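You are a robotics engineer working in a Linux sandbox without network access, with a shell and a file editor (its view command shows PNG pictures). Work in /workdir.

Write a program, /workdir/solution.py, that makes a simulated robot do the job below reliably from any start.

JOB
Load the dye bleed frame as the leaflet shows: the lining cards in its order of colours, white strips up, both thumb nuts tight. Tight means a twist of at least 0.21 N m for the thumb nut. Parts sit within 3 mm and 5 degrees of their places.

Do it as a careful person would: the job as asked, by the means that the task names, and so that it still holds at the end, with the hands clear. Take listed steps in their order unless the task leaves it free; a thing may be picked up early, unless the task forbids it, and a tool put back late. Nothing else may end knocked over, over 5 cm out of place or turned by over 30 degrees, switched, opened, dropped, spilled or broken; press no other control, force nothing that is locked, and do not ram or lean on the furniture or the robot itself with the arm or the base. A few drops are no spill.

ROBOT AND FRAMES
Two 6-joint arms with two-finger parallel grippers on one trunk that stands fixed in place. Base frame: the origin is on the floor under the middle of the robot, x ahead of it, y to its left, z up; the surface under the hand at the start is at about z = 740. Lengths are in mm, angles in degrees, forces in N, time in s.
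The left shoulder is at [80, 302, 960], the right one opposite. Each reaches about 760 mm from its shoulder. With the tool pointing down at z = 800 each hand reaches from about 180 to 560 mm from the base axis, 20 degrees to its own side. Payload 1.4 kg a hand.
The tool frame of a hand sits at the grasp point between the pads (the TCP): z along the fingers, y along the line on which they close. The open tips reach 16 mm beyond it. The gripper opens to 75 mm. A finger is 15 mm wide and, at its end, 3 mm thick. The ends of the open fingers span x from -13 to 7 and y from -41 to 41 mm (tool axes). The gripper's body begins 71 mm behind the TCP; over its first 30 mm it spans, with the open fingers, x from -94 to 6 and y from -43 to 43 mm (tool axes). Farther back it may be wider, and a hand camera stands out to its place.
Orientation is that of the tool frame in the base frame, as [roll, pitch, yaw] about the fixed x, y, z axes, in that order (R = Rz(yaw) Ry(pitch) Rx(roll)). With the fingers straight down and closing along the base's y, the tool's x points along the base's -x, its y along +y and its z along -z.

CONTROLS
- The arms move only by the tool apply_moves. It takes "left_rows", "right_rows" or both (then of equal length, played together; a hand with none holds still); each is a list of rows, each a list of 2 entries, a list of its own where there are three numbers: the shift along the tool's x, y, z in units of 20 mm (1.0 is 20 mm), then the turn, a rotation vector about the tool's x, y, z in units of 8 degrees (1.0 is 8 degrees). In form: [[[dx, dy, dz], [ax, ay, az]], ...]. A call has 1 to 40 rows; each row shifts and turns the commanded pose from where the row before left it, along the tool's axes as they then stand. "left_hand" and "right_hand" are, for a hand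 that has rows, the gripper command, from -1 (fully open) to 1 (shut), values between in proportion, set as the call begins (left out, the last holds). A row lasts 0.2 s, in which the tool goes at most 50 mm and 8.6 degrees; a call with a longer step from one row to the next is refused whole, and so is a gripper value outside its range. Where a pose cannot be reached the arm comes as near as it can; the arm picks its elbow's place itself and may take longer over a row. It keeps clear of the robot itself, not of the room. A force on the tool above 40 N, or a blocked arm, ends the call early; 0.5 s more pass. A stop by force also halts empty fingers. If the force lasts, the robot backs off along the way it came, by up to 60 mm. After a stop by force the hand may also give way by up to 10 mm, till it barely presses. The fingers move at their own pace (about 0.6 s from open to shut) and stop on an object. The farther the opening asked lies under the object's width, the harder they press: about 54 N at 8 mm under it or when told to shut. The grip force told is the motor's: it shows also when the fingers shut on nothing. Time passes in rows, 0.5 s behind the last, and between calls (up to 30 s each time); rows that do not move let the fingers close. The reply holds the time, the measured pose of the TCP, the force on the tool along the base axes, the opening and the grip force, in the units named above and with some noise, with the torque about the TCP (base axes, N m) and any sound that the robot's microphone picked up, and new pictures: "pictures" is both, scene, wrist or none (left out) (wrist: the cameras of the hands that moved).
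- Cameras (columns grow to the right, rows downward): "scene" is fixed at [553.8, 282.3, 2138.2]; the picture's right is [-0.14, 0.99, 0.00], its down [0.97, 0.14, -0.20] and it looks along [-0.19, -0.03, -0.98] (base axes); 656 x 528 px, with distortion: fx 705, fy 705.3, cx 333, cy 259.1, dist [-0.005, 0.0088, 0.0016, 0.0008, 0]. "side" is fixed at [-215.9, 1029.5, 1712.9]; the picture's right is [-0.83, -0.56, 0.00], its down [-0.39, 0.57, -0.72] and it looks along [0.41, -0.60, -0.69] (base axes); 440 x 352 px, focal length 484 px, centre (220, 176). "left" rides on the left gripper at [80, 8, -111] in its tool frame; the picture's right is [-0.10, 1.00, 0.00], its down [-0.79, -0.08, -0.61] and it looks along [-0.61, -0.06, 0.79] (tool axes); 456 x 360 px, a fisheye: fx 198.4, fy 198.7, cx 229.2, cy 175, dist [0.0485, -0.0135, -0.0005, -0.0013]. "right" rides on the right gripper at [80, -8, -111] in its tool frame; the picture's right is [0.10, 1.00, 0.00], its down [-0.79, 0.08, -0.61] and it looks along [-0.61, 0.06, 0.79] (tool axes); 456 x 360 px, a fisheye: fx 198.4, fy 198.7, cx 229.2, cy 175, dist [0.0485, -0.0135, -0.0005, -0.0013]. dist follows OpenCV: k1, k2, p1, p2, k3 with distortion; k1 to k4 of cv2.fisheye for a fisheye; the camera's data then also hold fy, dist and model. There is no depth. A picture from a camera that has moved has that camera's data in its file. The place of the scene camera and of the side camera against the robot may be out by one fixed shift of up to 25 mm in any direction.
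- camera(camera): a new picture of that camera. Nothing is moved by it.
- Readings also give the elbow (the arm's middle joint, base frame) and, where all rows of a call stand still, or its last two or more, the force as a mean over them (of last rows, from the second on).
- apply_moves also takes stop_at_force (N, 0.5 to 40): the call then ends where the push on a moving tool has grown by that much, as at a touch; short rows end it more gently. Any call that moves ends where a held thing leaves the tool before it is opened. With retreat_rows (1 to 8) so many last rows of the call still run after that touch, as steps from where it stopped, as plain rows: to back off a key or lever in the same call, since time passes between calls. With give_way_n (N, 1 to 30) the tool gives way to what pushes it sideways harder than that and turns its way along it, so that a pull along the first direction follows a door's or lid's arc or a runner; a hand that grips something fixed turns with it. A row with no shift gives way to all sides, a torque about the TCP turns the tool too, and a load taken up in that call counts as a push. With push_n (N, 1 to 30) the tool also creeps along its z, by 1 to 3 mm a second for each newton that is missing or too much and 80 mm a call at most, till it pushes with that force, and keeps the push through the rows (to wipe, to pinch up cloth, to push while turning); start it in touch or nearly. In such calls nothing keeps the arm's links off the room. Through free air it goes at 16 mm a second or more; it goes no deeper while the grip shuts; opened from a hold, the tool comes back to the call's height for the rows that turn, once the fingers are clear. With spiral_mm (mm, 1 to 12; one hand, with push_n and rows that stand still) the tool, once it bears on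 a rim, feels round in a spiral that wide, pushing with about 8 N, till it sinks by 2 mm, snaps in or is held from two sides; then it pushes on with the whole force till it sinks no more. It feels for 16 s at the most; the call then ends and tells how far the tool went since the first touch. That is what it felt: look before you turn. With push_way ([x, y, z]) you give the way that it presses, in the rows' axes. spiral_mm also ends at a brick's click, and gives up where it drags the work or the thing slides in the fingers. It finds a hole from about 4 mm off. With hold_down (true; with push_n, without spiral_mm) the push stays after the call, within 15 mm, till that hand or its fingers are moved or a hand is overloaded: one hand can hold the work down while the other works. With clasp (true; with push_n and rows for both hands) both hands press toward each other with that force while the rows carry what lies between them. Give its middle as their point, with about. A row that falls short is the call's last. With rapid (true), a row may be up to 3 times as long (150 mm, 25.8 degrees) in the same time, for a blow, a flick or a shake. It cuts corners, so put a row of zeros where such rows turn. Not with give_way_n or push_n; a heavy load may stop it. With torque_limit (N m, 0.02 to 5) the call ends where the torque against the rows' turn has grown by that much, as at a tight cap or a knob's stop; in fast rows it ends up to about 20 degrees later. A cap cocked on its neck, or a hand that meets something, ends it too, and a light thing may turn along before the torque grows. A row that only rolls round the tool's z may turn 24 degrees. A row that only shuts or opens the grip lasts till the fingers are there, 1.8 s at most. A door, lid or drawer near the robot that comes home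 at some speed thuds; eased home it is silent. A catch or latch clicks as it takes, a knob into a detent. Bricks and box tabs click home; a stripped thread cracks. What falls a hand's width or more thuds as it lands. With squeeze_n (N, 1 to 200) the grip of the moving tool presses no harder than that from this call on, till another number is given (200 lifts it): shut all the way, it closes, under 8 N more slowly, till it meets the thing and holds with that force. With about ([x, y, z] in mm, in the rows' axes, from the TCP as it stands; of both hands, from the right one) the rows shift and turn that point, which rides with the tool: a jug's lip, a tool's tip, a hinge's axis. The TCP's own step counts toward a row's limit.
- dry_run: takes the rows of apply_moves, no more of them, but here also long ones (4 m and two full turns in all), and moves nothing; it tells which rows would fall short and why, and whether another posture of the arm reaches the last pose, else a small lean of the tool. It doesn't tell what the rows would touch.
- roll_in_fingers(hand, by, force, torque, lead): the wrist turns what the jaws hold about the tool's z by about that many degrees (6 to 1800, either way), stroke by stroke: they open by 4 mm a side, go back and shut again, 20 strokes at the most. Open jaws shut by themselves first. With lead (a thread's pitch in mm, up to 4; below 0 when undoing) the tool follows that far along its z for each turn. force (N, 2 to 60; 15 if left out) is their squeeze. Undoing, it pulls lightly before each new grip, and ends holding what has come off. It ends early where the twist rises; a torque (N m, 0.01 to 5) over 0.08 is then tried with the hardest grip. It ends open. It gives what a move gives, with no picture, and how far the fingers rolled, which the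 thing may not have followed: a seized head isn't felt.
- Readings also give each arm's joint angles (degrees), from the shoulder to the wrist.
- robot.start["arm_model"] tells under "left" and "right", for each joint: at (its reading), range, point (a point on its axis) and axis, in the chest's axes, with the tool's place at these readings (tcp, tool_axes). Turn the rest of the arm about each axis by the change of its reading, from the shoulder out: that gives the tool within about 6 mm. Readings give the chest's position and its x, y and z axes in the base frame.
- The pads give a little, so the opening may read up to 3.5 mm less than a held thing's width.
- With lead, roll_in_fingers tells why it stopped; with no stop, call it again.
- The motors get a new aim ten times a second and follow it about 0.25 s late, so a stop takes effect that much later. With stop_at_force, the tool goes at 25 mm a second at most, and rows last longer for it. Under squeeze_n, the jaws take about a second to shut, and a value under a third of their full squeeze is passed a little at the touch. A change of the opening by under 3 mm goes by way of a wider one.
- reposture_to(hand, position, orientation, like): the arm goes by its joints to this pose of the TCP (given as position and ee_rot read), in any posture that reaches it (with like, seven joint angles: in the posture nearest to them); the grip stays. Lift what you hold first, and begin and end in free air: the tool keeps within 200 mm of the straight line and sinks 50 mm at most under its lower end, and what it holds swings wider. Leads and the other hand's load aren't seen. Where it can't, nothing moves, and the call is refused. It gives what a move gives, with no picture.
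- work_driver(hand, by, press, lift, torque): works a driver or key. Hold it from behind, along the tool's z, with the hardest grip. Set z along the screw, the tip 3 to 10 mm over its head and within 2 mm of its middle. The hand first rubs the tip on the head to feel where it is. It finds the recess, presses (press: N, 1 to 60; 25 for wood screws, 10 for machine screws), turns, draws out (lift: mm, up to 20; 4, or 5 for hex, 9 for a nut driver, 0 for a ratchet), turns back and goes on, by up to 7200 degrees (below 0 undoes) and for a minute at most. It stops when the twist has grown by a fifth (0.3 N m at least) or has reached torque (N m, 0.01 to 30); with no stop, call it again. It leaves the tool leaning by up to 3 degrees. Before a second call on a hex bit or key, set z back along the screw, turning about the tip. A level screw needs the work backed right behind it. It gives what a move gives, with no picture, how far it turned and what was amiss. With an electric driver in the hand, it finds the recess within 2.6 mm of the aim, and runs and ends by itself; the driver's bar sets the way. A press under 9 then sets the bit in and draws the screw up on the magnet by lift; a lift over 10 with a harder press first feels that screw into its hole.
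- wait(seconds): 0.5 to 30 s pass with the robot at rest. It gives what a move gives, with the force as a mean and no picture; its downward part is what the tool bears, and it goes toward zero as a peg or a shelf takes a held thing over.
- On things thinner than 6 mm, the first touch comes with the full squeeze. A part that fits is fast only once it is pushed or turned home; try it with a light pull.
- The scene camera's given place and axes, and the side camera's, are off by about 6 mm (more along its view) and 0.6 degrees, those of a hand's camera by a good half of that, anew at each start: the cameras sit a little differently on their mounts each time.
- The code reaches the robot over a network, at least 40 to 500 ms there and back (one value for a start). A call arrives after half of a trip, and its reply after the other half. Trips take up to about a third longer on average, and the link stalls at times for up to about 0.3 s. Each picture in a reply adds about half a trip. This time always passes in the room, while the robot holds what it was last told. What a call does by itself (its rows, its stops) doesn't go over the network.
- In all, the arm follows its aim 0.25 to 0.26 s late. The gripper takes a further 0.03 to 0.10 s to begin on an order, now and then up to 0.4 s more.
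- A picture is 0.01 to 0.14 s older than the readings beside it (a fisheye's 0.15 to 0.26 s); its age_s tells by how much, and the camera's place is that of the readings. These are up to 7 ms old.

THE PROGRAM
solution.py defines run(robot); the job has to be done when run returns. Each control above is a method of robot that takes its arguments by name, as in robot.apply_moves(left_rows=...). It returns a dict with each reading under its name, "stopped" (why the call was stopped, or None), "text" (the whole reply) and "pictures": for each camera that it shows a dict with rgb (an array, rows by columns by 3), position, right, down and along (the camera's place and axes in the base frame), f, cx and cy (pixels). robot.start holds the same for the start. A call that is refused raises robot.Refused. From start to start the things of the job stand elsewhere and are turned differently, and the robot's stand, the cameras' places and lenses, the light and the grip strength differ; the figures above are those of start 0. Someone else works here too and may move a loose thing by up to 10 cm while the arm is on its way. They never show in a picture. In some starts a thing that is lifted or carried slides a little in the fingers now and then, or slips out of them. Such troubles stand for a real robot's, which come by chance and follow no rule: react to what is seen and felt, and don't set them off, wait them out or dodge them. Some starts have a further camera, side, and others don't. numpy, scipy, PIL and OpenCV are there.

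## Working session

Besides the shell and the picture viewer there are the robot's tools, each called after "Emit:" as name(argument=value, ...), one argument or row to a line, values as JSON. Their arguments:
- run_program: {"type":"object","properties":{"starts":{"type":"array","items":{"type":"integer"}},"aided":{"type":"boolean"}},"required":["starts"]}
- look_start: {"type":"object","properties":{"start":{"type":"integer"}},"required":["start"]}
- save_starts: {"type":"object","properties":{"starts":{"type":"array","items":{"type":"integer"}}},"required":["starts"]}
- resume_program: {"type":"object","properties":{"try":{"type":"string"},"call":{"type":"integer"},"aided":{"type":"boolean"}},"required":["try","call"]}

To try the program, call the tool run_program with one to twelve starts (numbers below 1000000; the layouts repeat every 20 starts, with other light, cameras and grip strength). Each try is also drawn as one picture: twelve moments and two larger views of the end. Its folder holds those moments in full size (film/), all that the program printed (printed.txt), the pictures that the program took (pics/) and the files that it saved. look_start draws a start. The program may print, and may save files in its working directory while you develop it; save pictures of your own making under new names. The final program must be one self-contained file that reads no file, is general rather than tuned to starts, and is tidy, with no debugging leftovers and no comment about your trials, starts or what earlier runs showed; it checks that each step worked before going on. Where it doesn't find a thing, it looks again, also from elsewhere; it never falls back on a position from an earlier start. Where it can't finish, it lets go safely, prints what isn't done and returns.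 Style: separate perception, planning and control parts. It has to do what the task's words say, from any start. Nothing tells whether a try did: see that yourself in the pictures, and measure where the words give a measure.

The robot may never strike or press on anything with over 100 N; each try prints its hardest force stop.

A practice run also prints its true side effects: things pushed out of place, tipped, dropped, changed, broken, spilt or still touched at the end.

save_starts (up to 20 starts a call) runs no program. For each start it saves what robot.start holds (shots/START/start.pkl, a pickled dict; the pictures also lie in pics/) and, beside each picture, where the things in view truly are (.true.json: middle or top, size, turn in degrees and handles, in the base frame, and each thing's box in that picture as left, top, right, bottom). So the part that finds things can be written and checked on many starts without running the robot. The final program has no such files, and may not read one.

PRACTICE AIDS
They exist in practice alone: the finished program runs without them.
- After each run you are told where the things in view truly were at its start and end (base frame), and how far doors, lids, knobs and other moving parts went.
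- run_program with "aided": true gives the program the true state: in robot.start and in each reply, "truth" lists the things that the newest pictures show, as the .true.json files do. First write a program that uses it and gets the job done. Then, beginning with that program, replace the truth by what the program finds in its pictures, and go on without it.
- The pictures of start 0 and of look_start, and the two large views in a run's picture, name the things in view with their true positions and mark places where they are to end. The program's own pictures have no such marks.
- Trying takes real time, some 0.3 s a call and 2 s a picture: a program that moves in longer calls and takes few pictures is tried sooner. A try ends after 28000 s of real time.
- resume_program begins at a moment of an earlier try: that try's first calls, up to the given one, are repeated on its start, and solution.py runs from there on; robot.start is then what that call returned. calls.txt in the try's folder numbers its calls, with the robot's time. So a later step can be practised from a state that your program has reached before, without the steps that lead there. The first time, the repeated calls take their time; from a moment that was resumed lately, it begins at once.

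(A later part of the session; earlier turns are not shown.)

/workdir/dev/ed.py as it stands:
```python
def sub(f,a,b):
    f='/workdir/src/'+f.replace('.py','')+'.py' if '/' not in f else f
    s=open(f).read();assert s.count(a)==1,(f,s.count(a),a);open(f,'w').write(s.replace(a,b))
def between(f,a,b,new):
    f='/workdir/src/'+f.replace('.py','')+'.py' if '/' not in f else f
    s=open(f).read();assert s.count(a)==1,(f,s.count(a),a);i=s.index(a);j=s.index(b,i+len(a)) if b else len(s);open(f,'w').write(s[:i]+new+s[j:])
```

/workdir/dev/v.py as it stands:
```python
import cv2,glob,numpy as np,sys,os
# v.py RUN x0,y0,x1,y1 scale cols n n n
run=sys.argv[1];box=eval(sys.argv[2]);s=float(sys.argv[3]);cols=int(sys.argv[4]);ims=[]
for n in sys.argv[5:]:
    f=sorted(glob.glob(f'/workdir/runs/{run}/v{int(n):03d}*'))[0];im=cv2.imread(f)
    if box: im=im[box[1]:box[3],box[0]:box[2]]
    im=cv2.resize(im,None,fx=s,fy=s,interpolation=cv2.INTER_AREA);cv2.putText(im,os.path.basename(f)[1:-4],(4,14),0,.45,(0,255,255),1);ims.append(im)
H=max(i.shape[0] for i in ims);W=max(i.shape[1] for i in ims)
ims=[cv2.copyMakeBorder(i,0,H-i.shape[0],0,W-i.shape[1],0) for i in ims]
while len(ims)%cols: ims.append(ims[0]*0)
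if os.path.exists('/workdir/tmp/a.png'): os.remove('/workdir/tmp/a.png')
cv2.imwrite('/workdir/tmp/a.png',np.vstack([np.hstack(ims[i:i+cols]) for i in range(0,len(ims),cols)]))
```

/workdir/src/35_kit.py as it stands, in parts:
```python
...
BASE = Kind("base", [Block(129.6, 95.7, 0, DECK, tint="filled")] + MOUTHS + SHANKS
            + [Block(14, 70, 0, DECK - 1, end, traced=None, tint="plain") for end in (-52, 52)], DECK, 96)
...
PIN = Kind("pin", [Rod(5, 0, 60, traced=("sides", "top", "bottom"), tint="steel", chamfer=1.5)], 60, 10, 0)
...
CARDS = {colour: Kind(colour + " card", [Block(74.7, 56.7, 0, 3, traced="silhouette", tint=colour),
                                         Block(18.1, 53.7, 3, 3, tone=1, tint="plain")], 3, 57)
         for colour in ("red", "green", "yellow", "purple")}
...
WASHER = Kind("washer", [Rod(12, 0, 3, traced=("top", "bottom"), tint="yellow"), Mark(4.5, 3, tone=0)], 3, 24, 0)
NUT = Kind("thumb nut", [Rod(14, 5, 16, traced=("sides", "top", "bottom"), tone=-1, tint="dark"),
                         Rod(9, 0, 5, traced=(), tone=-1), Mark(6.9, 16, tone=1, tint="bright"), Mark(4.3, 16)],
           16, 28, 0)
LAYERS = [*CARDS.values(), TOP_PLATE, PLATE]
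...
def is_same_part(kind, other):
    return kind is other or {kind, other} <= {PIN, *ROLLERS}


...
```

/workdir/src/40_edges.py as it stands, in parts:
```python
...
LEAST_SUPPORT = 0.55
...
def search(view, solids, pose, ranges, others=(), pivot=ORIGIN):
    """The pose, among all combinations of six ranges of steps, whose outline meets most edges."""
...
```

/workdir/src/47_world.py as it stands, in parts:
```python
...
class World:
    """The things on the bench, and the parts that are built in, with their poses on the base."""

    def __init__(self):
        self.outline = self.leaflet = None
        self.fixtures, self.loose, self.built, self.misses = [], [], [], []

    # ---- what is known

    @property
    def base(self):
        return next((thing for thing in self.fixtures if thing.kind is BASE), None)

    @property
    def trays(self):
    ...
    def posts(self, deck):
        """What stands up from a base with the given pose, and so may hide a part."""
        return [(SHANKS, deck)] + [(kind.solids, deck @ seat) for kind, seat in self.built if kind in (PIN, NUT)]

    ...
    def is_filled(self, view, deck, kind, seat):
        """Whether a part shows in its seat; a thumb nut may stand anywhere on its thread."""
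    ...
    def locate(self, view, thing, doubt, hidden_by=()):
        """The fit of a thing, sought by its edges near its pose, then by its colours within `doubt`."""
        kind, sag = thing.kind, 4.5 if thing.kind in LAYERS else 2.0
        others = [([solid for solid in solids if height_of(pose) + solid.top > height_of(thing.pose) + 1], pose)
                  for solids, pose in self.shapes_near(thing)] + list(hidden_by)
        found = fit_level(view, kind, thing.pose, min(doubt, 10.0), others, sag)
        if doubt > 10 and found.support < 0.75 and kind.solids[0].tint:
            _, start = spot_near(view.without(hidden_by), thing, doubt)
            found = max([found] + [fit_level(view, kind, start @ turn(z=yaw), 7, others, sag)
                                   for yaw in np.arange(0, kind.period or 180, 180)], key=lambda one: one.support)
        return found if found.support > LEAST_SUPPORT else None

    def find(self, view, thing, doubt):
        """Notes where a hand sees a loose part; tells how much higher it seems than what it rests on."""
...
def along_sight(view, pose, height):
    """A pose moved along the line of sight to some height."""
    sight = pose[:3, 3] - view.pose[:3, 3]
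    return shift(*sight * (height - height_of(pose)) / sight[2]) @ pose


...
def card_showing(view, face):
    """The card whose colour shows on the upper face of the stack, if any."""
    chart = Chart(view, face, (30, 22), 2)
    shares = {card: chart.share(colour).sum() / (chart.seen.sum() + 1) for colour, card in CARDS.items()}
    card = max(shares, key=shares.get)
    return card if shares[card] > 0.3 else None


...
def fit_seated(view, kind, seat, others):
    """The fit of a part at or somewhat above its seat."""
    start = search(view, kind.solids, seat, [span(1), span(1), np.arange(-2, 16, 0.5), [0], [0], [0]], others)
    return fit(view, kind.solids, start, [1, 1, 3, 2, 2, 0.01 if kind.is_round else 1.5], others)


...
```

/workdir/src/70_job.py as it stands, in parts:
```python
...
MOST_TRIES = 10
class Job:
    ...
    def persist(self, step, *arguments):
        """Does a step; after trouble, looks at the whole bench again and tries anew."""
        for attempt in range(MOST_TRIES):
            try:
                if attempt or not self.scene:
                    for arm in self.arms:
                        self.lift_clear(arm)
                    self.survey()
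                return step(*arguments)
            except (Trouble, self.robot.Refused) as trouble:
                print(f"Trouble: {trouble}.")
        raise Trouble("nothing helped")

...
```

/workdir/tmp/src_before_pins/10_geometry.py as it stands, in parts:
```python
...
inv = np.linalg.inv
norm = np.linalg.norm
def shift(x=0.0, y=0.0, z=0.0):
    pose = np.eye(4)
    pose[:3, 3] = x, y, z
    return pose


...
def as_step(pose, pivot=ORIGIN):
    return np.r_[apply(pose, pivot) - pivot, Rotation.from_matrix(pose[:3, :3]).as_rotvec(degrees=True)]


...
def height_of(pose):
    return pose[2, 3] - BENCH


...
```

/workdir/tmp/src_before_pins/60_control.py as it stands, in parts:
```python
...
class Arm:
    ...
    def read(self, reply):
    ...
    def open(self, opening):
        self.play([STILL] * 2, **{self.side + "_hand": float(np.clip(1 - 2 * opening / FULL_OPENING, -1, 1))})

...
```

View /workdir/tmp/a.png

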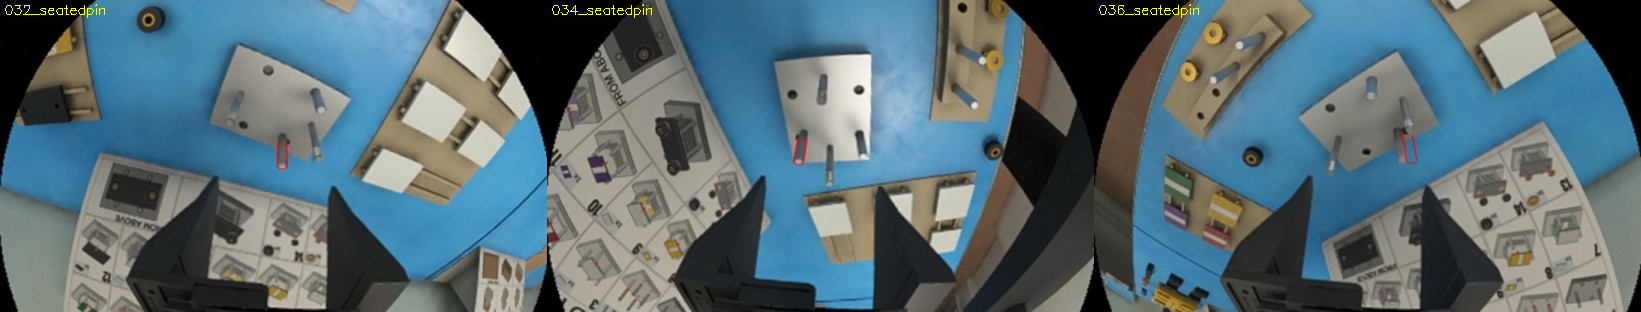

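```bash
cd /workdir && python3 - <<'E'
import glob,re,numpy as np
rows=[]
for f in sorted(glob.glob('runs/02[4-8]*/out.txt')):
    L=open(f).read().split('\n')
    for i,l in enumerate(L):
        m=re.search(r'seated pin \[(.*?)\] sup (\S+) ev (\S+)',l)
        if m:
            v=[float(x) for x in m.group(1).split()]
            after=any('let go at' in x for x in L[max(0,i-4):i])
            rows.append((f,after,v,float(m.group(2)),float(m.group(3)),'NOT FILLED' in L[i+1],l.split()[-1]))
a=[r for r in rows if r[1]]
print(len(a),'after release; not filled:',sum(r[5] for r in a))
V=np.array([r[2][:3]+[r[3],r[4]] for r in a if not r[5]])
print(np.percentile(V,[0,2,10,50,90,98,100],axis=0).round(2))
for r in a:
    if r[5]: print(r)
print('frame views, filled')
for r in rows:
    if not r[1] and not r[5]: print(r[0][5:-8],r[2][:5],r[3:5],r[6])
E
```

```text
114 after release; not filled: 20
[[-1.47 -1.35 -4.22  0.57  3.  ]
 [-1.37 -1.28 -3.74  0.6   4.  ]
 [-1.04 -0.86 -2.24  0.73  6.  ]
 [-0.04  0.    0.12  0.92 14.  ]
 [ 1.05  0.95  2.2   1.   26.  ]
 [ 1.42  1.4   5.    1.   29.28]
 [ 1.59  1.59  5.98  1.   31.  ]]
('runs/025_start2000/out.txt', True, [0.17, 0.96, -2.01, -0.21, -1.07, -0.0], 0.34, -1.0, True, 'v041')
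('runs/025_start2003/out.txt', True, [1.37, 0.73, -3.34, -0.41, 0.42, 0.0], 0.53, -0.0, True, 'v140')
('runs/025_start2004/out.txt', True, [-0.69, -0.48, 15.15, 0.71, 0.23, -0.0], 0.54, 4.0, True, 'v141')
('runs/025_start2005/out.txt', True, [-1.27, -1.26, -2.0, 0.79, -0.82, 0.0], 0.18, -7.0, True, 'v041')
('runs/025_start2008/out.txt', True, [-1.3, 1.35, -2.0, 0.4, -0.98, 0.0], 0.54, 8.0, True, 'v228')
('runs/026_start2011/out.txt', True, [1.9, -0.01, 8.04, 0.55, 0.01, -0.0], 0.77, 12.0, True, 'v125')
('runs/026_start2014/out.txt', True, [1.0, 1.19, -3.53, -0.14, 0.16, -0.0], 0.43, -1.0, True, 'v076')
('runs/026_start2014/out.txt', True, [-1.04, 0.78, 7.02, 0.21, -0.0, 0.0], 1.0, 19.0, True, 'v125')
('runs/027_start2005/out.txt', True, [-0.42, -1.01, -0.96, -0.65, 0.65, -0.0], 0.45, 1.0, True, 'v059')
('runs/027_start2007/out.txt', True, [-0.3, -1.03, 14.63, -0.65, 0.46, -0.0], 0.68, 6.0, True, 'v024')
('runs/027_start2007/out.txt', True, [0.24, 0.89, -2.97, -0.57, -1.35, 0.0], 0.42, -3.0, True, 'v172')
('runs/027_start2012/out.txt', True, [0.24, -1.35, -0.06, -0.55, 0.46, -0.0], 0.63, 0.0, True, 'v024')
('runs/027_start3014/out.txt', True, [-0.31, 0.14, 7.95, 0.63, 0.5, -0.0], 0.76, 6.0, True, 'v174')
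('runs/027_start3016/out.txt', True, [0.26, -0.74, 9.05, -0.36, -0.38, 0.0], 0.7, 9.0, True, 'v024')
('runs/027_start3016/out.txt', True, [0.37, 0.32, 8.96, -0.14, 0.26, 0.0], 0.68, 6.0, True, 'v055')
('runs/028_start2003/out.txt', True, [-0.94, -0.1, -0.41, 0.23, 0.0, -0.0], 0.45, -1.0, True, 'v028')
('runs/028_start2003/out.txt', True, [0.68, -0.31, 15.39, -0.05, -0.38, -0.0], 0.69, 3.0, True, 'v075')
('runs/028_start2007/out.txt', True, [-0.1, 0.05, 12.24, 0.01, 0.29, 0.0], 0.63, 5.0, True, 'v025')
('runs/028_start3016/out.txt', True, [0.43, -0.64, 9.3, -0.71, -0.41, -0.0], 0.67, 6.0, True, 'v025')
('runs/028_start3016/out.txt', True, [-0.24, 0.11, 9.36, -0.08, -0.06, -0.0], 0.73, 6.0, True, 'v079')
frame views, filled
025_start2000 [0.76, 0.36, -1.76, -0.85, -2.83] (0.78, 12.0) v045
025_start2002 [-1.6, 0.45, -1.74, -0.73, 1.04] (0.75, 11.0) v129
025_start2002 [-1.27, -0.72, 0.83, -0.07, 0.1] (0.96, 26.0) v131
025_start2002 [1.0, 1.16, -0.59, -0.06, -0.09] (0.92, 24.0) v133
025_start2003 [-0.33, 1.27, -1.35, -0.15, 0.49] (0.82, 13.0) v142
025_start2003 [-1.14, 0.82, -1.44, 0.06, 0.17] (0.94, 26.0) v144
025_start2003 [1.23, -0.56, -0.19, -0.42, 0.33] (0.88, 21.0) v146
025_start2004 [0.03, 0.07, -0.95, -0.35, 0.11] (1.0, 11.0) v143
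025_start2004 [-0.11, -0.05, -0.94, -0.07, 0.42] (1.0, 24.0) v145
025_start2004 [1.05, 0.78, 1.49, -0.56, -0.39] (0.6, 5.0) v147
025_start2005 [0.12, -0.7, -1.5, -3.67, -0.27] (0.8, 17.0) v047
025_start2005 [0.15, -0.73, -1.51, -3.35, -0.16] (0.78, 15.0) v054
025_start2005 [0.22, -0.68, -2.27, -3.3, 0.13] (0.8, 16.0) v070
025_start2005 [0.37, -0.59, -2.4, -2.78, 0.1] (0.76, 15.0) v079
025_start2005 [0.26, -0.64, -2.43, -3.11, 0.04] (0.84, 16.0) v089
025_start2005 [0.28, -0.57, -2.49, -2.78, -0.09] (0.88, 17.0) v099
025_start2010 [1.02, -1.48, -3.74, 0.56, 1.51] (0.55, 3.0) v094
025_start2010 [-0.22, 1.06, -1.43, 1.05, -0.53] (0.58, 3.0) v131
025_start2018 [1.74, 0.96, -2.62, -0.93, 1.07] (0.92, 11.0) v298
025_start2018 [0.12, 0.05, 0.69, -0.53, -0.02] (1.0, 10.0) v312
026_start2000 [-0.14, 1.23, -2.5, -0.72, 1.87] (0.56, 5.0) v021
026_start2002 [-0.99, 1.14, 2.51, 0.07, -0.37] (0.87, 14.0) v046
026_start2002 [-0.82, 0.43, 0.72, 0.79, 0.3] (0.72, 11.0) v048
026_start2002 [0.31, 1.37, 2.52, -0.96, 0.04] (0.82, 10.0) v050
026_start2002 [-0.05, 0.25, 1.04, -0.68, -0.72] (0.75, 8.0) v110
026_start2002 [-0.91, 0.41, 0.2, 0.72, 0.73] (0.92, 16.0) v112
026_start2002 [0.03, 1.26, 1.84, -0.21, 0.82] (0.91, 20.0) v114
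026_start2011 [0.15, 0.66, -0.3, 0.29, -0.48] (0.81, 13.0) v127
026_start2011 [-0.14, -0.95, -1.77, -0.33, -0.26] (0.98, 23.0) v129
026_start2011 [-1.19, 0.71, 0.22, 1.11, 0.84] (0.61, 6.0) v132
026_start2014 [1.45, -0.09, -2.78, -0.49, 1.24] (0.61, 7.0) v023
026_start2014 [-0.79, 1.22, -0.96, -0.23, 0.72] (0.85, 19.0) v078
026_start2014 [-1.28, 0.34, -1.77, -0.14, 0.19] (0.96, 27.0) v080
026_start2014 [1.25, -0.02, -0.11, 0.15, -0.22] (0.96, 21.0) v082
026_start2014 [0.89, 0.02, -2.14, 0.0, -0.28] (0.59, 5.0) v127
026_start2014 [-1.08, 1.27, 0.45, -0.12, 0.03] (0.94, 26.0) v129
026_start2014 [0.9, -0.29, 0.61, -0.75, -0.7] (0.94, 21.0) v131
027_start2003 [1.13, 0.76, -1.66, -0.31, -0.56] (0.57, 5.0) v075
027_start2003 [0.98, 0.2, 4.04, 0.1, 0.18] (0.56, 7.0) v149
027_start2003 [0.97, 0.3, 3.56, 0.16, -0.1] (0.56, 7.0) v182
027_start2003 [0.71, 1.27, -2.0, 0.67, 1.14] (0.58, 2.0) v240
027_start2003 [0.89, 0.44, 3.44, 0.22, -0.33] (0.6, 8.0) v244
027_start2005 [0.1, 1.04, 0.58, -0.29, -0.33] (0.81, 12.0) v061
027_start2005 [0.15, 0.49, -0.55, 0.13, -0.54] (0.63, 7.0) v063
027_start2005 [0.45, 0.98, 1.75, -0.14, 0.68] (0.8, 11.0) v065
027_start2007 [-0.55, 0.81, -0.17, 0.16, 0.35] (0.84, 11.0) v026
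027_start2007 [-0.14, 0.39, 0.86, -0.2, -0.82] (0.92, 22.0) v028
027_start2007 [1.07, 1.35, -0.11, -0.23, 0.15] (0.9, 16.0) v030
027_start2007 [-0.54, -0.87, 0.04, -0.08, -1.77] (0.59, 2.0) v040
027_start2007 [0.98, 0.91, 0.68, 0.11, -0.68] (0.68, 6.0) v174
027_start2007 [0.07, 0.31, -1.43, 0.29, -0.31] (0.96, 21.0) v176
027_start2007 [1.05, 0.98, 2.34, 0.37, -0.08] (0.89, 21.0) v178
027_start2012 [-1.42, 0.7, 0.33, -0.69, 0.3] (0.75, 7.0) v026
027_start2012 [0.0, 0.15, 0.17, -0.19, 0.13] (0.9, 22.0) v028
027_start2012 [1.1, 1.55, 0.07, -0.46, -0.3] (0.96, 22.0) v030
027_start3000 [-2.8, -2.84, 2.47, -0.3, 1.53] (0.82, 10.0) v093
027_start3014 [1.7, 0.55, -3.44, -3.82, -0.44] (0.59, 3.0) v119
027_start3014 [-0.01, 0.82, 0.31, 0.31, 0.27] (0.93, 18.0) v176
027_start3014 [-0.95, 1.15, 2.07, 0.05, -0.28] (0.92, 22.0) v178
027_start3014 [1.35, 0.84, 2.22, -0.59, -0.39] (0.78, 8.0) v180
027_start3016 [-0.65, 0.93, 0.77, -0.29, 0.52] (0.79, 6.0) v026
027_start3016 [-0.97, 0.47, -0.95, 0.08, 0.81] (0.92, 22.0) v028
027_start3016 [1.58, 1.05, 1.26, -0.26, 0.67] (0.96, 24.0) v030
027_start3016 [0.06, 1.2, 1.87, -0.66, 0.16] (0.81, 12.0) v057
027_start3016 [1.15, -0.89, -1.13, -0.11, -0.02] (1.0, 19.0) v059
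027_start3016 [1.14, 1.12, 1.47, -0.2, 0.36] (0.81, 13.0) v061
027_start3016 [-0.06, 1.02, -2.25, 0.27, 0.5] (0.58, 3.0) v100
027_start3016 [-1.04, 0.94, 0.28, -0.09, -0.06] (0.56, 9.0) v104
027_start3016 [-0.15, 0.92, -0.63, 0.09, -0.69] (0.59, 2.0) v267
028_start2003 [-0.23, 1.1, -1.76, 0.08, 0.54] (0.92, 19.0) v030
028_start2003 [-1.05, 0.67, -1.84, 0.3, 0.42] (0.96, 26.0) v032
028_start2003 [1.29, -0.46, -0.05, -0.09, 0.2] (0.92, 20.0) v034
028_start2003 [-0.0, 0.98, 0.93, -0.08, -0.1] (0.83, 17.0) v077
028_start2003 [-0.82, 1.18, 1.5, -0.14, -0.48] (0.96, 22.0) v079
028_start2003 [0.17, 0.12, -0.08, -0.66, 0.02] (0.61, 3.0) v081
028_start2007 [-0.41, 1.09, 1.21, -0.44, 0.34] (0.83, 8.0) v027
028_start2007 [-1.26, 0.78, 1.99, -0.08, 0.02] (0.98, 26.0) v029
028_start2007 [1.13, 1.15, -0.77, 0.05, 0.15] (0.94, 17.0) v031
028_start2007 [-1.1, 0.35, 5.18, 0.12, 0.96] (0.79, 9.0) v105
028_start2012 [2.32, -1.62, -0.76, -0.42, 0.51] (0.59, 10.0) v139
028_start2018 [-3.34, -1.53, 4.57, -1.42, -0.65] (0.95, 22.0) v032
028_start2018 [1.24, 3.18, 2.91, -0.81, -0.68] (0.91, 20.0) v034
028_start3016 [-0.26, 1.13, 1.27, -0.05, 0.26] (0.79, 6.0) v027
028_start3016 [-1.08, 0.66, -1.3, -0.03, 0.27] (0.92, 20.0) v029
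028_start3016 [1.23, 0.83, -1.79, 0.22, 0.18] (0.96, 24.0) v031
028_start3016 [-0.51, -0.91, -0.85, -0.53, 0.48] (0.88, 14.0) v081
028_start3016 [0.96, -0.9, -1.44, -0.07, -0.59] (0.96, 19.0) v083
028_start3016 [1.17, 0.99, 0.91, -0.71, -0.4] (0.75, 11.0) v085
028_start3016 [-1.37, 2.31, -1.3, -0.12, -0.25] (0.62, 10.0) v097
```

```bash
cd /workdir && python3 - <<'E'
import sys; sys.path.insert(0,'dev')
from ed import *
between('47_world','    def is_filled(self, view, deck, kind, seat):','    def locate(self, view, thing, doubt, hidden_by=()):','''    def is_filled(self, view, deck, kind, seat):
        """Whether a part shows in its seat; a thumb nut may stand anywhere on its thread."""
        seat = deck @ seat
        found = fit_seated(view, kind, seat, self.posts(deck) + [(BASE.solids, deck)] * (kind is PIN))
        if kind is PIN:
            miss = as_step(inv(seat) @ found.pose)
            return np.abs(miss[:2]).max() < 2.2 and miss[2] < 6 and found.support > 0.55 and found.evidence > 1
        miss = as_step(inv(seat) @ along_sight(view, found.pose, max(height_of(seat), height_of(found.pose))))
        sits = np.abs(miss[:2]).max() < 3.5 and miss[2] < (14 if kind is NUT else 3.5) and norm(miss[3:5]) < 6
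        if kind in LAYERS:
            return sits and found.support > 0.6 and card_showing(view, seat @ shift(z=kind.face)) is (
                kind if kind in CARDS.values() else None)
        return sits and found.support > {WASHER: 0.38, NUT: 0.3}[kind]

''')
E
cat dev/ed.py; sed -n '/def is_filled/,/def locate(/p' src/47_world.py; sed -n 596,612p runs/028_start4000/out.txt | cut -c1-200; sed -n 622,636p runs/028_start4010/out.txt | cut -c1-200
```

```text
def sub(f,a,b):
    f='/workdir/src/'+f.replace('.py','')+'.py' if '/' not in f else f
    s=open(f).read();assert s.count(a)==1,(f,s.count(a),a);open(f,'w').write(s.replace(a,b))
def between(f,a,b,new):
    f='/workdir/src/'+f.replace('.py','')+'.py' if '/' not in f else f
    s=open(f).read();assert s.count(a)==1,(f,s.count(a),a);i=s.index(a);j=s.index(b,i+len(a)) if b else len(s);open(f,'w').write(s[:i]+new+s[j:])
    def is_filled(self, view, deck, kind, seat):
        """Whether a part shows in its seat; a thumb nut may stand anywhere on its thread."""
        seat = deck @ seat
        found = fit_seated(view, kind, seat, self.posts(deck) + [(BASE.solids, deck)] * (kind is PIN))
        if kind is PIN:
            miss = as_step(inv(seat) @ found.pose)
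            return np.abs(miss[:2]).max() < 2.2 and miss[2] < 6 and found.support > 0.55 and found.evidence > 1
        miss = as_step(inv(seat) @ along_sight(view, found.pose, max(height_of(seat), height_of(found.pose))))
        sits = np.abs(miss[:2]).max() < 3.5 and miss[2] < (14 if kind is NUT else 3.5) and norm(miss[3:5]) < 6
        if kind in LAYERS:
            return sits and found.support > 0.6 and card_showing(view, seat @ shift(z=kind.face)) is (
                kind if kind in CARDS.values() else None)
        return sits and found.support > {WASHER: 0.38, NUT: 0.3}[kind]

    def locate(self, view, thing, doubt, hidden_by=()):
 987.8 #578     held washer [ 0.09  0.11 -0.01 -0.   -0.08  0.  ] sup 0.48 ev -1 z 70.7 v297
 987.8 #578       at [-0.3  0.1 71.7] T-est [ 0.7 -1.3 -0.2] tilt 1/0
 987.8 #578   let go at [ 42.78   0.11  70.72   0.27  -0.17 119.95] [-0.2  0.   0.5]
 992.4 #581     level base [-0.2   0.94 -0.79  0.19  0.38  0.  ] sup 0.88 ev 57 z -0.8 v298
 992.4 #581     seated washer [-0.31  0.15 -0.05 -0.16 -0.75 -0.  ] sup 0.73 ev 12 z 66.9 v299
 992.4 #581 === FILL 15 washer
 992.4 #581 pick left washer [267.27 159.66 752.  ]
1000.6 #584     level pin tray [ 0.53 -0.61  0.83 -0.09 -0.85 -0.09] sup 0.87 ev 110 z 0.8 v300
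1000.6 #584     level washer [ 1.06  1.03 -0.74 -0.04  0.01  0.  ] sup 0.51 ev -0 z 11.3 v301
1000.6 #584 !!! TROUBLE the washer is not where it was
1009.4 #587 survey [('tray', 406, 563, 0), ('tray', 408, -57, 0), ('pin t', 291, 186, 0), ('base', 485, 322, 0), ('washe', 264, 158, 12), ('thumb', 436, 143, 0), ('thumb', 549, 216, 0)] v302
1009.4 #588 === FILL 15 washer
1009.4 #588 pick left washer [264.74 158.13 752.  ]
1019.2 #591     level pin tray [-1.33  1.66  0.64 -0.12 -0.82  0.08] sup 0.90 ev 113 z 0.6 v303
1019.2 #591     level washer [ 0.74  0.67 -0.05 -0.05 -0.01 -0.  ] sup 0.60 ev -0 z 11.9 v304
1022.0 #593     level pin tray [-1.46  0.56  0.67 -0.18 -0.85  0.06] sup 0.87 ev 112 z 0.7 v305
1022.0 #593     level washer [ 0.38  0.13  0.24 -0.08  0.03 -0.  ] sup 0.64 ev 5 z 12.2 v306
 881.5 #592     level base [ 0.5  -1.19 -0.59 -0.26  0.45  0.17] sup 0.90 ev 50 z -0.6 v308
 881.5 #592     held washer [-0.  0.  0. -0.  0.  0.] sup 0.00 ev -6 z 70.1 v309
 881.5 #592       at [-0.3 -0.2 71.1] T-est [-0.3 -0.6  0.4] tilt 2/1
 881.5 #592   let go at [ 43.28   0.11  70.13   0.18   0.39 -60.32] [ 0.6 -0.5  1.2]
 885.0 #595     level base [ 0.19 -0.6  -0.45 -0.14  0.37  0.13] sup 0.94 ev 54 z -0.4 v310
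 885.0 #595     seated washer [-0.17  0.89  5.18 -0.42 -0.86  0.  ] sup 0.49 ev 1 z 72.5 v311
 885.0 #595   NOT FILLED
 890.9 #598     level base [-0.58  1.28  0.01 -0.04 -0.15  0.08] sup 0.89 ev 66 z 0.0 v312
 890.9 #598     seated washer [-0.44 -0.46 -1.5   0.2   0.19  0.  ] sup 0.82 ev 17 z 66.6 v313
 894.7 #600     level base [ 0.26 -2.19 -1.38 -0.16  0.13  0.09] sup 0.95 ev 54 z -1.4 v314
 894.7 #600     seated washer [-0.    0.35  0.28  1.19  1.09 -0.  ] sup 0.73 ev 15 z 66.8 v315
 900.8 #602     level base [-1.43  2.31 -0.95 -0.03  0.26 -0.07] sup 0.88 ev 60 z -0.9 v316
 900.8 #602     seated washer [-0.5   0.32 -1.28 -0.33 -0.05 -0.  ] sup 0.84 ev 21 z 65.6 v317
 900.8 #602 === FILL 15 washer
 900.8 #602 pick left washer [263.25 179.31 752.  ]
```

```bash
cd /workdir && cat src/65_insertion.py; grep -h "twist" runs/028_start4002/out.txt | cut -c1-200 | tail -32
```

```text
# ======================================================================================
# Control: leading a held part down to its seat, under the eye of the hand's camera.
# ======================================================================================

FINE, LOOSE = np.array([0.55, 0.55, 2.0, 1.5, 1.5, 1.0]), np.array([1.0, 1.0, 1.5, 1.5, 1.5, 1.5])
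HOVER = 3.0


class Insertion:
    """`deck` is the base's pose as the hand last saw it; heights are those of the part's underside
    over the base's foot. `bias` shifts the aim along the direction that the camera judges worst."""

    def __init__(self, world, arm, slot, placement, bias):
        self.world, self.arm, self.slot, self.placement = world, arm, slot, placement
        self.deck, self.bias, self.planned_grip = world.base.pose, bias, arm.load.pose
        self.clear_height = slot.gates[0].height + 6

    def tool(self, height):
        part = self.deck @ shift(*self.slot.seat[:2, 3], height) @ self.placement.attitude @ shift(x=self.bias)
        return part @ inv(self.arm.load.pose)

    def part(self):
        """The held part's pose on the base."""
        return inv(self.deck) @ self.arm.load_shape[1]

    def watch(self, doubt=5.0, clear=False):
        arm, view = self.arm, self.arm.look()
        if not arm.holds(self.slot.kind):
            raise Trouble(f"the {self.slot.kind.name} has left the fingers")
        self.deck = self.world.locate_base(view, doubt, [arm.load_shape])
        if self.slot.kind is not PIN:
            arm.watch_load(view, self.world.posts(self.deck), clear)
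        elif clear:
            arm.watch_load(view.against([(MOUTHS, self.deck)]), self.world.posts(self.deck), clear)

    def has_swung(self):
        return norm(as_step(inv(self.planned_grip) @ self.arm.load.pose)[3:]) > 9

    def lead_down(self):
        """Takes the part as far down as the fingers go; tells whether it got there."""
        return all(self.enter(gate) for gate in self.slot.gates) and (self.slot.kind is NUT or self.lower())

    def align(self, height):
        """Holds the part just over a height, so that a dip of the shoulder brings it there."""
        arm, failures = self.arm, 0
        arm.glide(self.tool(height + HOVER + 0.5), 5)
        for _ in range(5):
            self.watch()
            goal, point = self.tool(height), arm.load.pose[:3, 3]
            if failures > 1 or self.has_swung() or within(arm.aiming_miss(goal, point, HOVER)[0] / (1.4 * FINE)):
                break
            failures += not arm.settle(goal, point, FINE, HOVER)

    def enter(self, gate):
        arm = self.arm
        slack = gate.across * np.sin(np.radians(tilt_of(self.placement.attitude)))
        self.align(gate.height + slack)
        if self.has_swung():
            return False
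        arm.dip(arm.load.pose[:3, 3], height_of(self.deck) + gate.height + slack - 3.5)
        arm.glide(self.tool(gate.height - slack - 7), 1.5, in_touch=True)
        self.watch()
        excess = self.excess(gate)
        if self.slot.kind is PIN and excess > -2:
            arm.load.pose = arm.load.pose @ shift(z=-excess)
        at_release = self.slot.seat[2, 3] + self.placement.drop + slack - gate.height
        return excess < max(-2.0, at_release + 1.5) and not self.has_swung()

    def excess(self, gate):
        """How far the highest of the corners that must pass is still above the gate."""
        return apply(self.part(), gate.corners)[:, 2].max() - gate.height

    def lower(self):
        arm, slot = self.arm, self.slot
        height = slot.seat[2, 3] + (-1.0 if slot.kind is PIN else self.placement.drop)
        arm.glide(self.tool(height), 3, in_touch=True)
        for press in (0, 3):
            if self.part()[2, 3] > height + 3:
                arm.dip(arm.load.pose[:3, 3], height_of(self.deck) + height - press)
        self.watch()
        leeway = {PIN: 9, TOP_PLATE: 14, WASHER: 10}.get(slot.kind, 5)
        return self.part()[2, 3] < height + leeway and not self.has_swung()

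    def withdraw(self):
        self.arm.rise(max(5.0, self.clear_height + 8 - self.part()[2, 3]), 4)

    def release(self):
        clear = self.tool(self.clear_height)
        self.arm.let_go()
        self.arm.glide(clear, 6, in_touch=True)


# ======================================================================================
# Control: screwing a thumb nut down, with a look and a new grip before each stroke.
# ======================================================================================

RISING_TWIST, FIRM_TWIST, TIGHT_TWIST = 0.17, 0.30, 0.46
MOST_STROKES = 70


class Screwing:
    """`nut` is the nut's pose as the hand last saw it; a stroke turns it from `first` to `last`."""

    def __init__(self, world, arm, slot):
        self.world, self.arm, self.slot = world, arm, slot
        self.deck = world.base.pose
        self.nut = self.deck @ slot.seat @ shift(z=5)
        cost, (self.grip, self.first, self.last) = plan_stroke(arm, self.nut, world)
        if cost == np.inf:
            raise Trouble("the thumb nut cannot be turned where it is")

    def tool(self, yaw, press=0.0):
        return self.nut @ shift(z=-press) @ turn(z=yaw) @ self.grip

    def swing(self, first, last, press=0.0):
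        yaws = np.linspace(first, last, int(abs(last - first) / 7.5) + 2)[1:]
        self.arm.follow([self.arm.calibration.joints(self.tool(yaw, press)) for yaw in yaws], in_touch=True)

    def left_to_go(self):
        return (inv(self.deck @ self.slot.seat) @ self.nut)[2, 3]

    def watch(self, view, expected):
        found = fit_seated(view, NUT, expected, [(SHANKS, self.deck)])
        if found.support > 0.3:
            self.nut = shift(*(found.pose - self.deck)[:3, 3]) @ self.deck

    def descend(self):
        """Brings the open fingers from above the nut to its sides."""
        view = self.arm.look()
        self.deck = self.world.locate_base(view, 120)
        self.nut = self.deck @ self.slot.seat @ shift(z=5)
        self.watch(view, self.deck @ self.slot.seat)
        self.arm.glide(self.tool(self.first, -18), 6)
        self.arm.glide(self.tool(self.first), 5, in_touch=True)

    def take_hold(self):
        self.watch(self.arm.look(), self.nut @ shift(z=-2))
        self.arm.settle(self.tool(self.first), inv(self.grip)[:3, 3], LOOSE, tries=4)
        self.arm.shut(HANDLING[NUT].squeeze)
        if not self.arm.holds(NUT):
            raise Trouble("the fingers missed the thumb nut")

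    def stroke(self, twist):
        """Turns the nut clockwise, the more slowly the more it resists, and lets go.
        Gives the turn at the end, and whether the nut was firm there."""
        yaw, firm_for = self.first, 0.0
        while yaw > self.last and twist < TIGHT_TWIST and firm_for < 40:
            step = min(yaw - self.last, 2.5 if twist >= RISING_TWIST else 20.0 if self.left_to_go() < 4 else 100.0)
            self.swing(yaw, yaw - step, 2.0)
            yaw, twist = yaw - step, self.arm.moment[2]
            firm_for = (firm_for + min(step, 2.5)) * (twist >= FIRM_TWIST)
        eased = yaw + 2 * (twist > RISING_TWIST)
        self.swing(eased, eased)
        self.arm.open(opening_for(NUT))
        return yaw, twist >= TIGHT_TWIST or firm_for >= 40

    def tighten(self):
        """Goes on until the nut is firm in two strokes running."""
        was_firm = False
        for _ in range(MOST_STROKES):
            self.take_hold()
            yaw, is_firm = self.stroke(RISING_TWIST * was_firm)
            if was_firm and is_firm:
                self.arm.rise(25)
                if self.left_to_go() > 6:
                    raise Trouble("the thumb nut jams above its seat")
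                return
            was_firm = is_firm
            self.swing(yaw, self.first)
        raise Trouble("the thumb nut does not get tight")


1101.7 #747    twist left 8.7 turned 200 False 0.09 0.04
1124.3 #758    twist left 8.2 turned 200 False 0.08 0.04
1142.9 #765    twist left 8.3 turned 200 False 0.06 0.06
1162.7 #773    twist left 7.2 turned 200 False 0.09 0.05
1182.5 #781    twist left 7.0 turned 200 False 0.06 0.09
1201.0 #788    twist left 6.0 turned 200 False 0.05 0.07
1220.8 #796    twist left 5.7 turned 200 False 0.06 0.07
1241.5 #805    twist left 5.9 turned 200 False 0.07 0.06
1262.5 #814    twist left 4.5 turned 200 False 0.03 0.05
1286.3 #829    twist left 3.4 turned 200 False 0.03 0.04 0.09 0.01 0.06 0.03 0.04 0.08 0.04 0.05
1318.0 #853    twist left 2.6 turned 200 False 0.03 0.07 0.05 0.10 0.08 0.05 0.09 0.15 0.20 0.18 0.18 0.26 0.25 0.28 0.17 0.29 0.29
1340.0 #869    twist left 2.4 turned 38 True 0.39 0.41 0.39 0.32 0.40 0.39 0.42 0.50
1349.2 #876    twist left 2.0 turned 2 True 0.46
1434.6 #935    twist left 8.2 turned 200 False 0.09 0.04
1454.3 #943    twist left 7.9 turned 200 False 0.06 0.06
1473.9 #951    twist left 7.0 turned 200 False 0.07 0.06
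1494.8 #960    twist left 5.9 turned 200 False 0.05 0.08
1514.7 #968    twist left 6.4 turned 200 False 0.04 0.04
1534.2 #976    twist left 5.0 turned 200 False 0.09 0.07
1559.1 #992    twist left 3.6 turned 200 False 0.04 0.04 0.06 0.05 0.12 0.06 0.07 0.07 0.05 0.04
1584.1 #1008    twist left 2.5 turned 200 False 0.04 0.08 0.04 0.06 0.07 0.06 0.11 0.06 0.07 0.03
1609.1 #1024    twist left 1.1 turned 200 False 0.04 0.06 0.09 0.09 0.06 0.10 0.05 0.04 0.07 0.02
1634.4 #1040    twist left 1.7 turned 200 False 0.04 0.02 0.04 0.03 0.07 0.07 0.06 0.08 0.05 0.06
1665.2 #1063    twist left 0.1 turned 200 False 0.08 0.08 0.10 0.07 0.07 0.08 0.07 0.15 0.22 0.26 0.24 0.24 0.20 0.30 0.33 0.18 0.29
1684.2 #1076    twist left -0.5 turned 35 True 0.35 0.44 0.42 0.45 0.44 0.44 0.48
1694.2 #1084    twist left -0.3 turned 5 True 0.43 0.49
1708.8 #1095    twist left 0.7 turned 20 True 0.60
1718.7 #1103    twist left 2.5 turned 5 True 0.24 0.58
```

```bash
cd /workdir && grep -n "LEAST_SUPPORT =" src/*.py; python3 - <<'E'
import glob,re,numpy as np,collections
S=collections.defaultdict(list)
for f in sorted(glob.glob('runs/0[12]*/out.txt')):
    if int(f.split('/')[1][:3])<15: continue
    for l in open(f):
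        m=re.search(r'(level|seated) (.*?) \[(.*?)\] sup (\S+) ev (\S+)',l)
        if m:
            k=m.group(2); k='card' if 'card' in k else k
            S[m.group(1),k].append((float(m.group(4)),f[5:-8],l.split()[-1]))
for k,v in S.items():
    print(k,len(v),np.percentile([x[0] for x in v],[0,1,3,10,50]).round(2))
for k in [('level','washer'),('level','thumb nut'),('level','card'),('level','plate'),('level','top plate')]:
    print(k,sorted(S[k])[:14])
E
python3 dev/v.py 028_start4000 280,100,640,400 1 3 301 304 306
```

```text
src/40_edges.py:7:LEAST_SUPPORT = 0.55
('level', 'pin') 1087 [0.09 0.15 0.18 0.22 0.8 ]
('level', 'base') 7207 [0.23 0.7  0.77 0.83 0.92]
('seated', 'pin') 1301 [0.07 0.09 0.14 0.2  0.33]
('level', 'plate') 290 [0.56 0.8  0.83 0.87 0.97]
('seated', 'plate') 100 [0.74 0.75 0.78 0.84 0.94]
('level', 'card') 299 [0.34 0.51 0.56 0.68 0.82]
('seated', 'card') 86 [0.58 0.6  0.61 0.74 0.88]
('level', 'top plate') 64 [0.2  0.28 0.41 0.55 0.86]
('seated', 'top plate') 17 [0.69 0.69 0.7  0.72 0.8 ]
('level', 'washer') 75 [0.51 0.56 0.6  0.68 0.83]
('seated', 'washer') 61 [0.1  0.11 0.13 0.16 0.6 ]
('level', 'thumb nut') 58 [0.79 0.79 0.79 0.81 0.86]
('seated', 'thumb nut') 527 [0.28 0.36 0.44 0.53 0.68]
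('level', 'tray') 163 [0.36 0.41 0.47 0.59 0.82]
('level', 'fallen pin') 738 [0.   0.   0.   0.18 0.63]
('level', 'fallen pin (by its ends)') 22 [0.   0.01 0.02 0.26 0.73]
('level', 'pin tray') 412 [0.54 0.6  0.69 0.74 0.81]
('level', 'washer') [(0.51, '028_start4000', 'v301'), (0.58, '028_start4000', 'v286'), (0.6, '028_start4000', 'v304'), (0.61, '028_start4000', 'v288'), (0.63, '019_start11', 'v342'), (0.64, '019_start11', 'v354'), (0.64, '028_start4000', 'v306'), (0.68, '028_start4010', 'v292'), (0.68, '028_start4018', 'v308'), (0.69, '019_start11', 'v355'), (0.72, '022_start7', 'v439'), (0.73, '019_start11', 'v341'), (0.74, '022_start19', 'v365'), (0.74, '022_start7', 'v408')]
('level', 'thumb nut') [(0.79, '022_start1', 'v432'), (0.79, '022_start19', 'v426'), (0.79, '022_start3', 'v362'), (0.79, '022_start7', 'v486'), (0.8, '022_start19', 'v427'), (0.8, '024_start9', 'v162'), (0.81, '019_start11', 'v406'), (0.81, '022_start1', 'v405'), (0.81, '022_start1', 'v433'), (0.81, '022_start13', 'v453'), (0.81, '022_start8', 'v413'), (0.81, '024_start9', 'v161'), (0.81, '028_start4018', 'v378'), (0.82, '022_start13', 'v415')]
('level', 'card') [(0.34, '022_start1', 'v149'), (0.36, '022_start1', 'v105'), (0.47, '020_start1005', 'v101'), (0.51, '020_start1005', 'v105'), (0.53, '022_start9', 'v092'), (0.54, '022_start9', 'v234'), (0.55, '020_start1005', 'v109'), (0.55, '020_start1005', 'v113'), (0.56, '020_start1005', 'v111'), (0.56, '020_start1005', 'v112'), (0.58, '020_start1005', 'v107'), (0.58, '020_start1005', 'v108'), (0.59, '020_start1005', 'v104'), (0.6, '020_start1005', 'v100')]
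('level', 'plate') [(0.56, '022_start16', 'v057'), (0.69, '018_start15', 'v204'), (0.79, '023_start9', 'v007'), (0.8, '023_start9', 'v009'), (0.8, '023_start9', 'v017'), (0.81, '023_start9', 'v005'), (0.81, '023_start9', 'v011'), (0.82, '023_start9', 'v015'), (0.83, '020_start1010', 'v234'), (0.83, '022_start3', 'v159'), (0.84, '019_start17', 'v066'), (0.84, '020_start1000', 'v065'), (0.84, '020_start1010', 'v151'), (0.85, '019_start11', 'v069')]
('level', 'top plate') [(0.2, '022_start1', 'v298'), (0.33, '022_start3', 'v268'), (0.42, '018_start15', 'v267'), (0.48, '018_start15', 'v266'), (0.53, '022_start1', 'v301'), (0.53, '024_start9', 'v030'), (0.53, '024_start9', 'v038'), (0.58, '022_start1', 'v300'), (0.6, '022_start5', 'v303'), (0.61, '022_start5', 'v304'), (0.69, '024_start9', 'v031'), (0.73, '022_start5', 'v302'), (0.73, '022_start5', 'v310'), (0.75, '022_start13', 'v356')]
```

View /workdir/tmp/a.png

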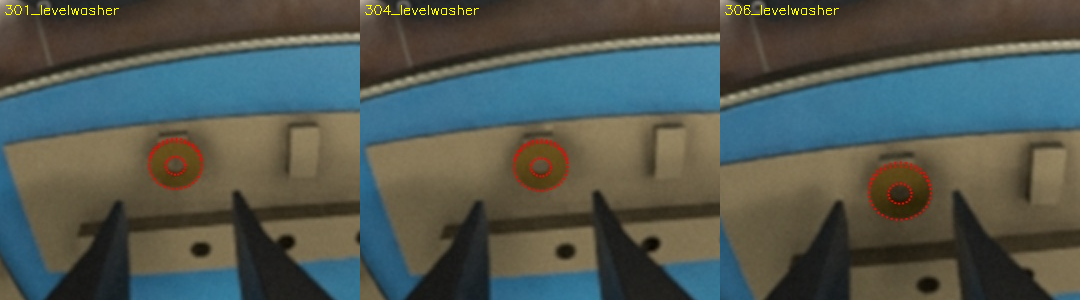

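```bash
cd /workdir && python3 - <<'E'
import sys; sys.path.insert(0,'dev')
from ed import *
sub('47_world','''    """The things on the bench, and the parts that are built in, with their poses on the base."""

    def __init__(self):
        self.outline = self.leaflet = None
''','''    """The things on the bench, and the parts that are built in, with their poses on the base.
    `leniency` lets fainter edges pass, for things that lie in a shadow."""

    def __init__(self):
        self.outline, self.leaflet, self.leniency = None, None, 0.0
''')
sub('47_world','''key=lambda one: one.support)
        return found if found.support > LEAST_SUPPORT else None

    def find(''','''key=lambda one: one.support)
        return found if found.support > LEAST_SUPPORT - self.leniency * (not is_same_part(kind, PIN)) else None

    def find(''')
sub('47_world','''            return sits and found.support > 0.6 and card_showing(view, seat @ shift(z=kind.face)) is (
                kind if kind in CARDS.values() else None)
''','''            card = card_showing(view, seat @ shift(z=kind.face))
            return sits and (card is kind if kind in CARDS.values() else not card) and found.support > (0.5 if card else 0.6)
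''')
sub('70_job','''        for attempt in range(MOST_TRIES):
            try:
''','''        for attempt in range(MOST_TRIES):
            self.world.leniency = min(0.15, 0.05 * attempt)
            try:
''')
E
python3 dev/lint.py; cat mk.sh; ./mk.sh 99 && python3 -c "import solution"
```

```text
undefined set()
unused set()
unknown attrs set()
unread attrs {'force'}
long [479, 621, 1061, 1143, 1243, 1320, 1365, 1404, 1523, 1623, 2109] lines 2447
#!/bin/sh
# mk.sh final | mk.sh [LIMIT [SNAPSHOT]]
cd /workdir
if [ "$1" = final ]; then cat src/*.py > solution.py
else (cat src/*.py dev/trace.py; echo "LIMIT=${1:-99};RESUME='$2'") > solution.py; fi
python3 -c "import ast;ast.parse(open('solution.py').read())"; python3 -m pyflakes solution.py 2>/dev/null | head
```

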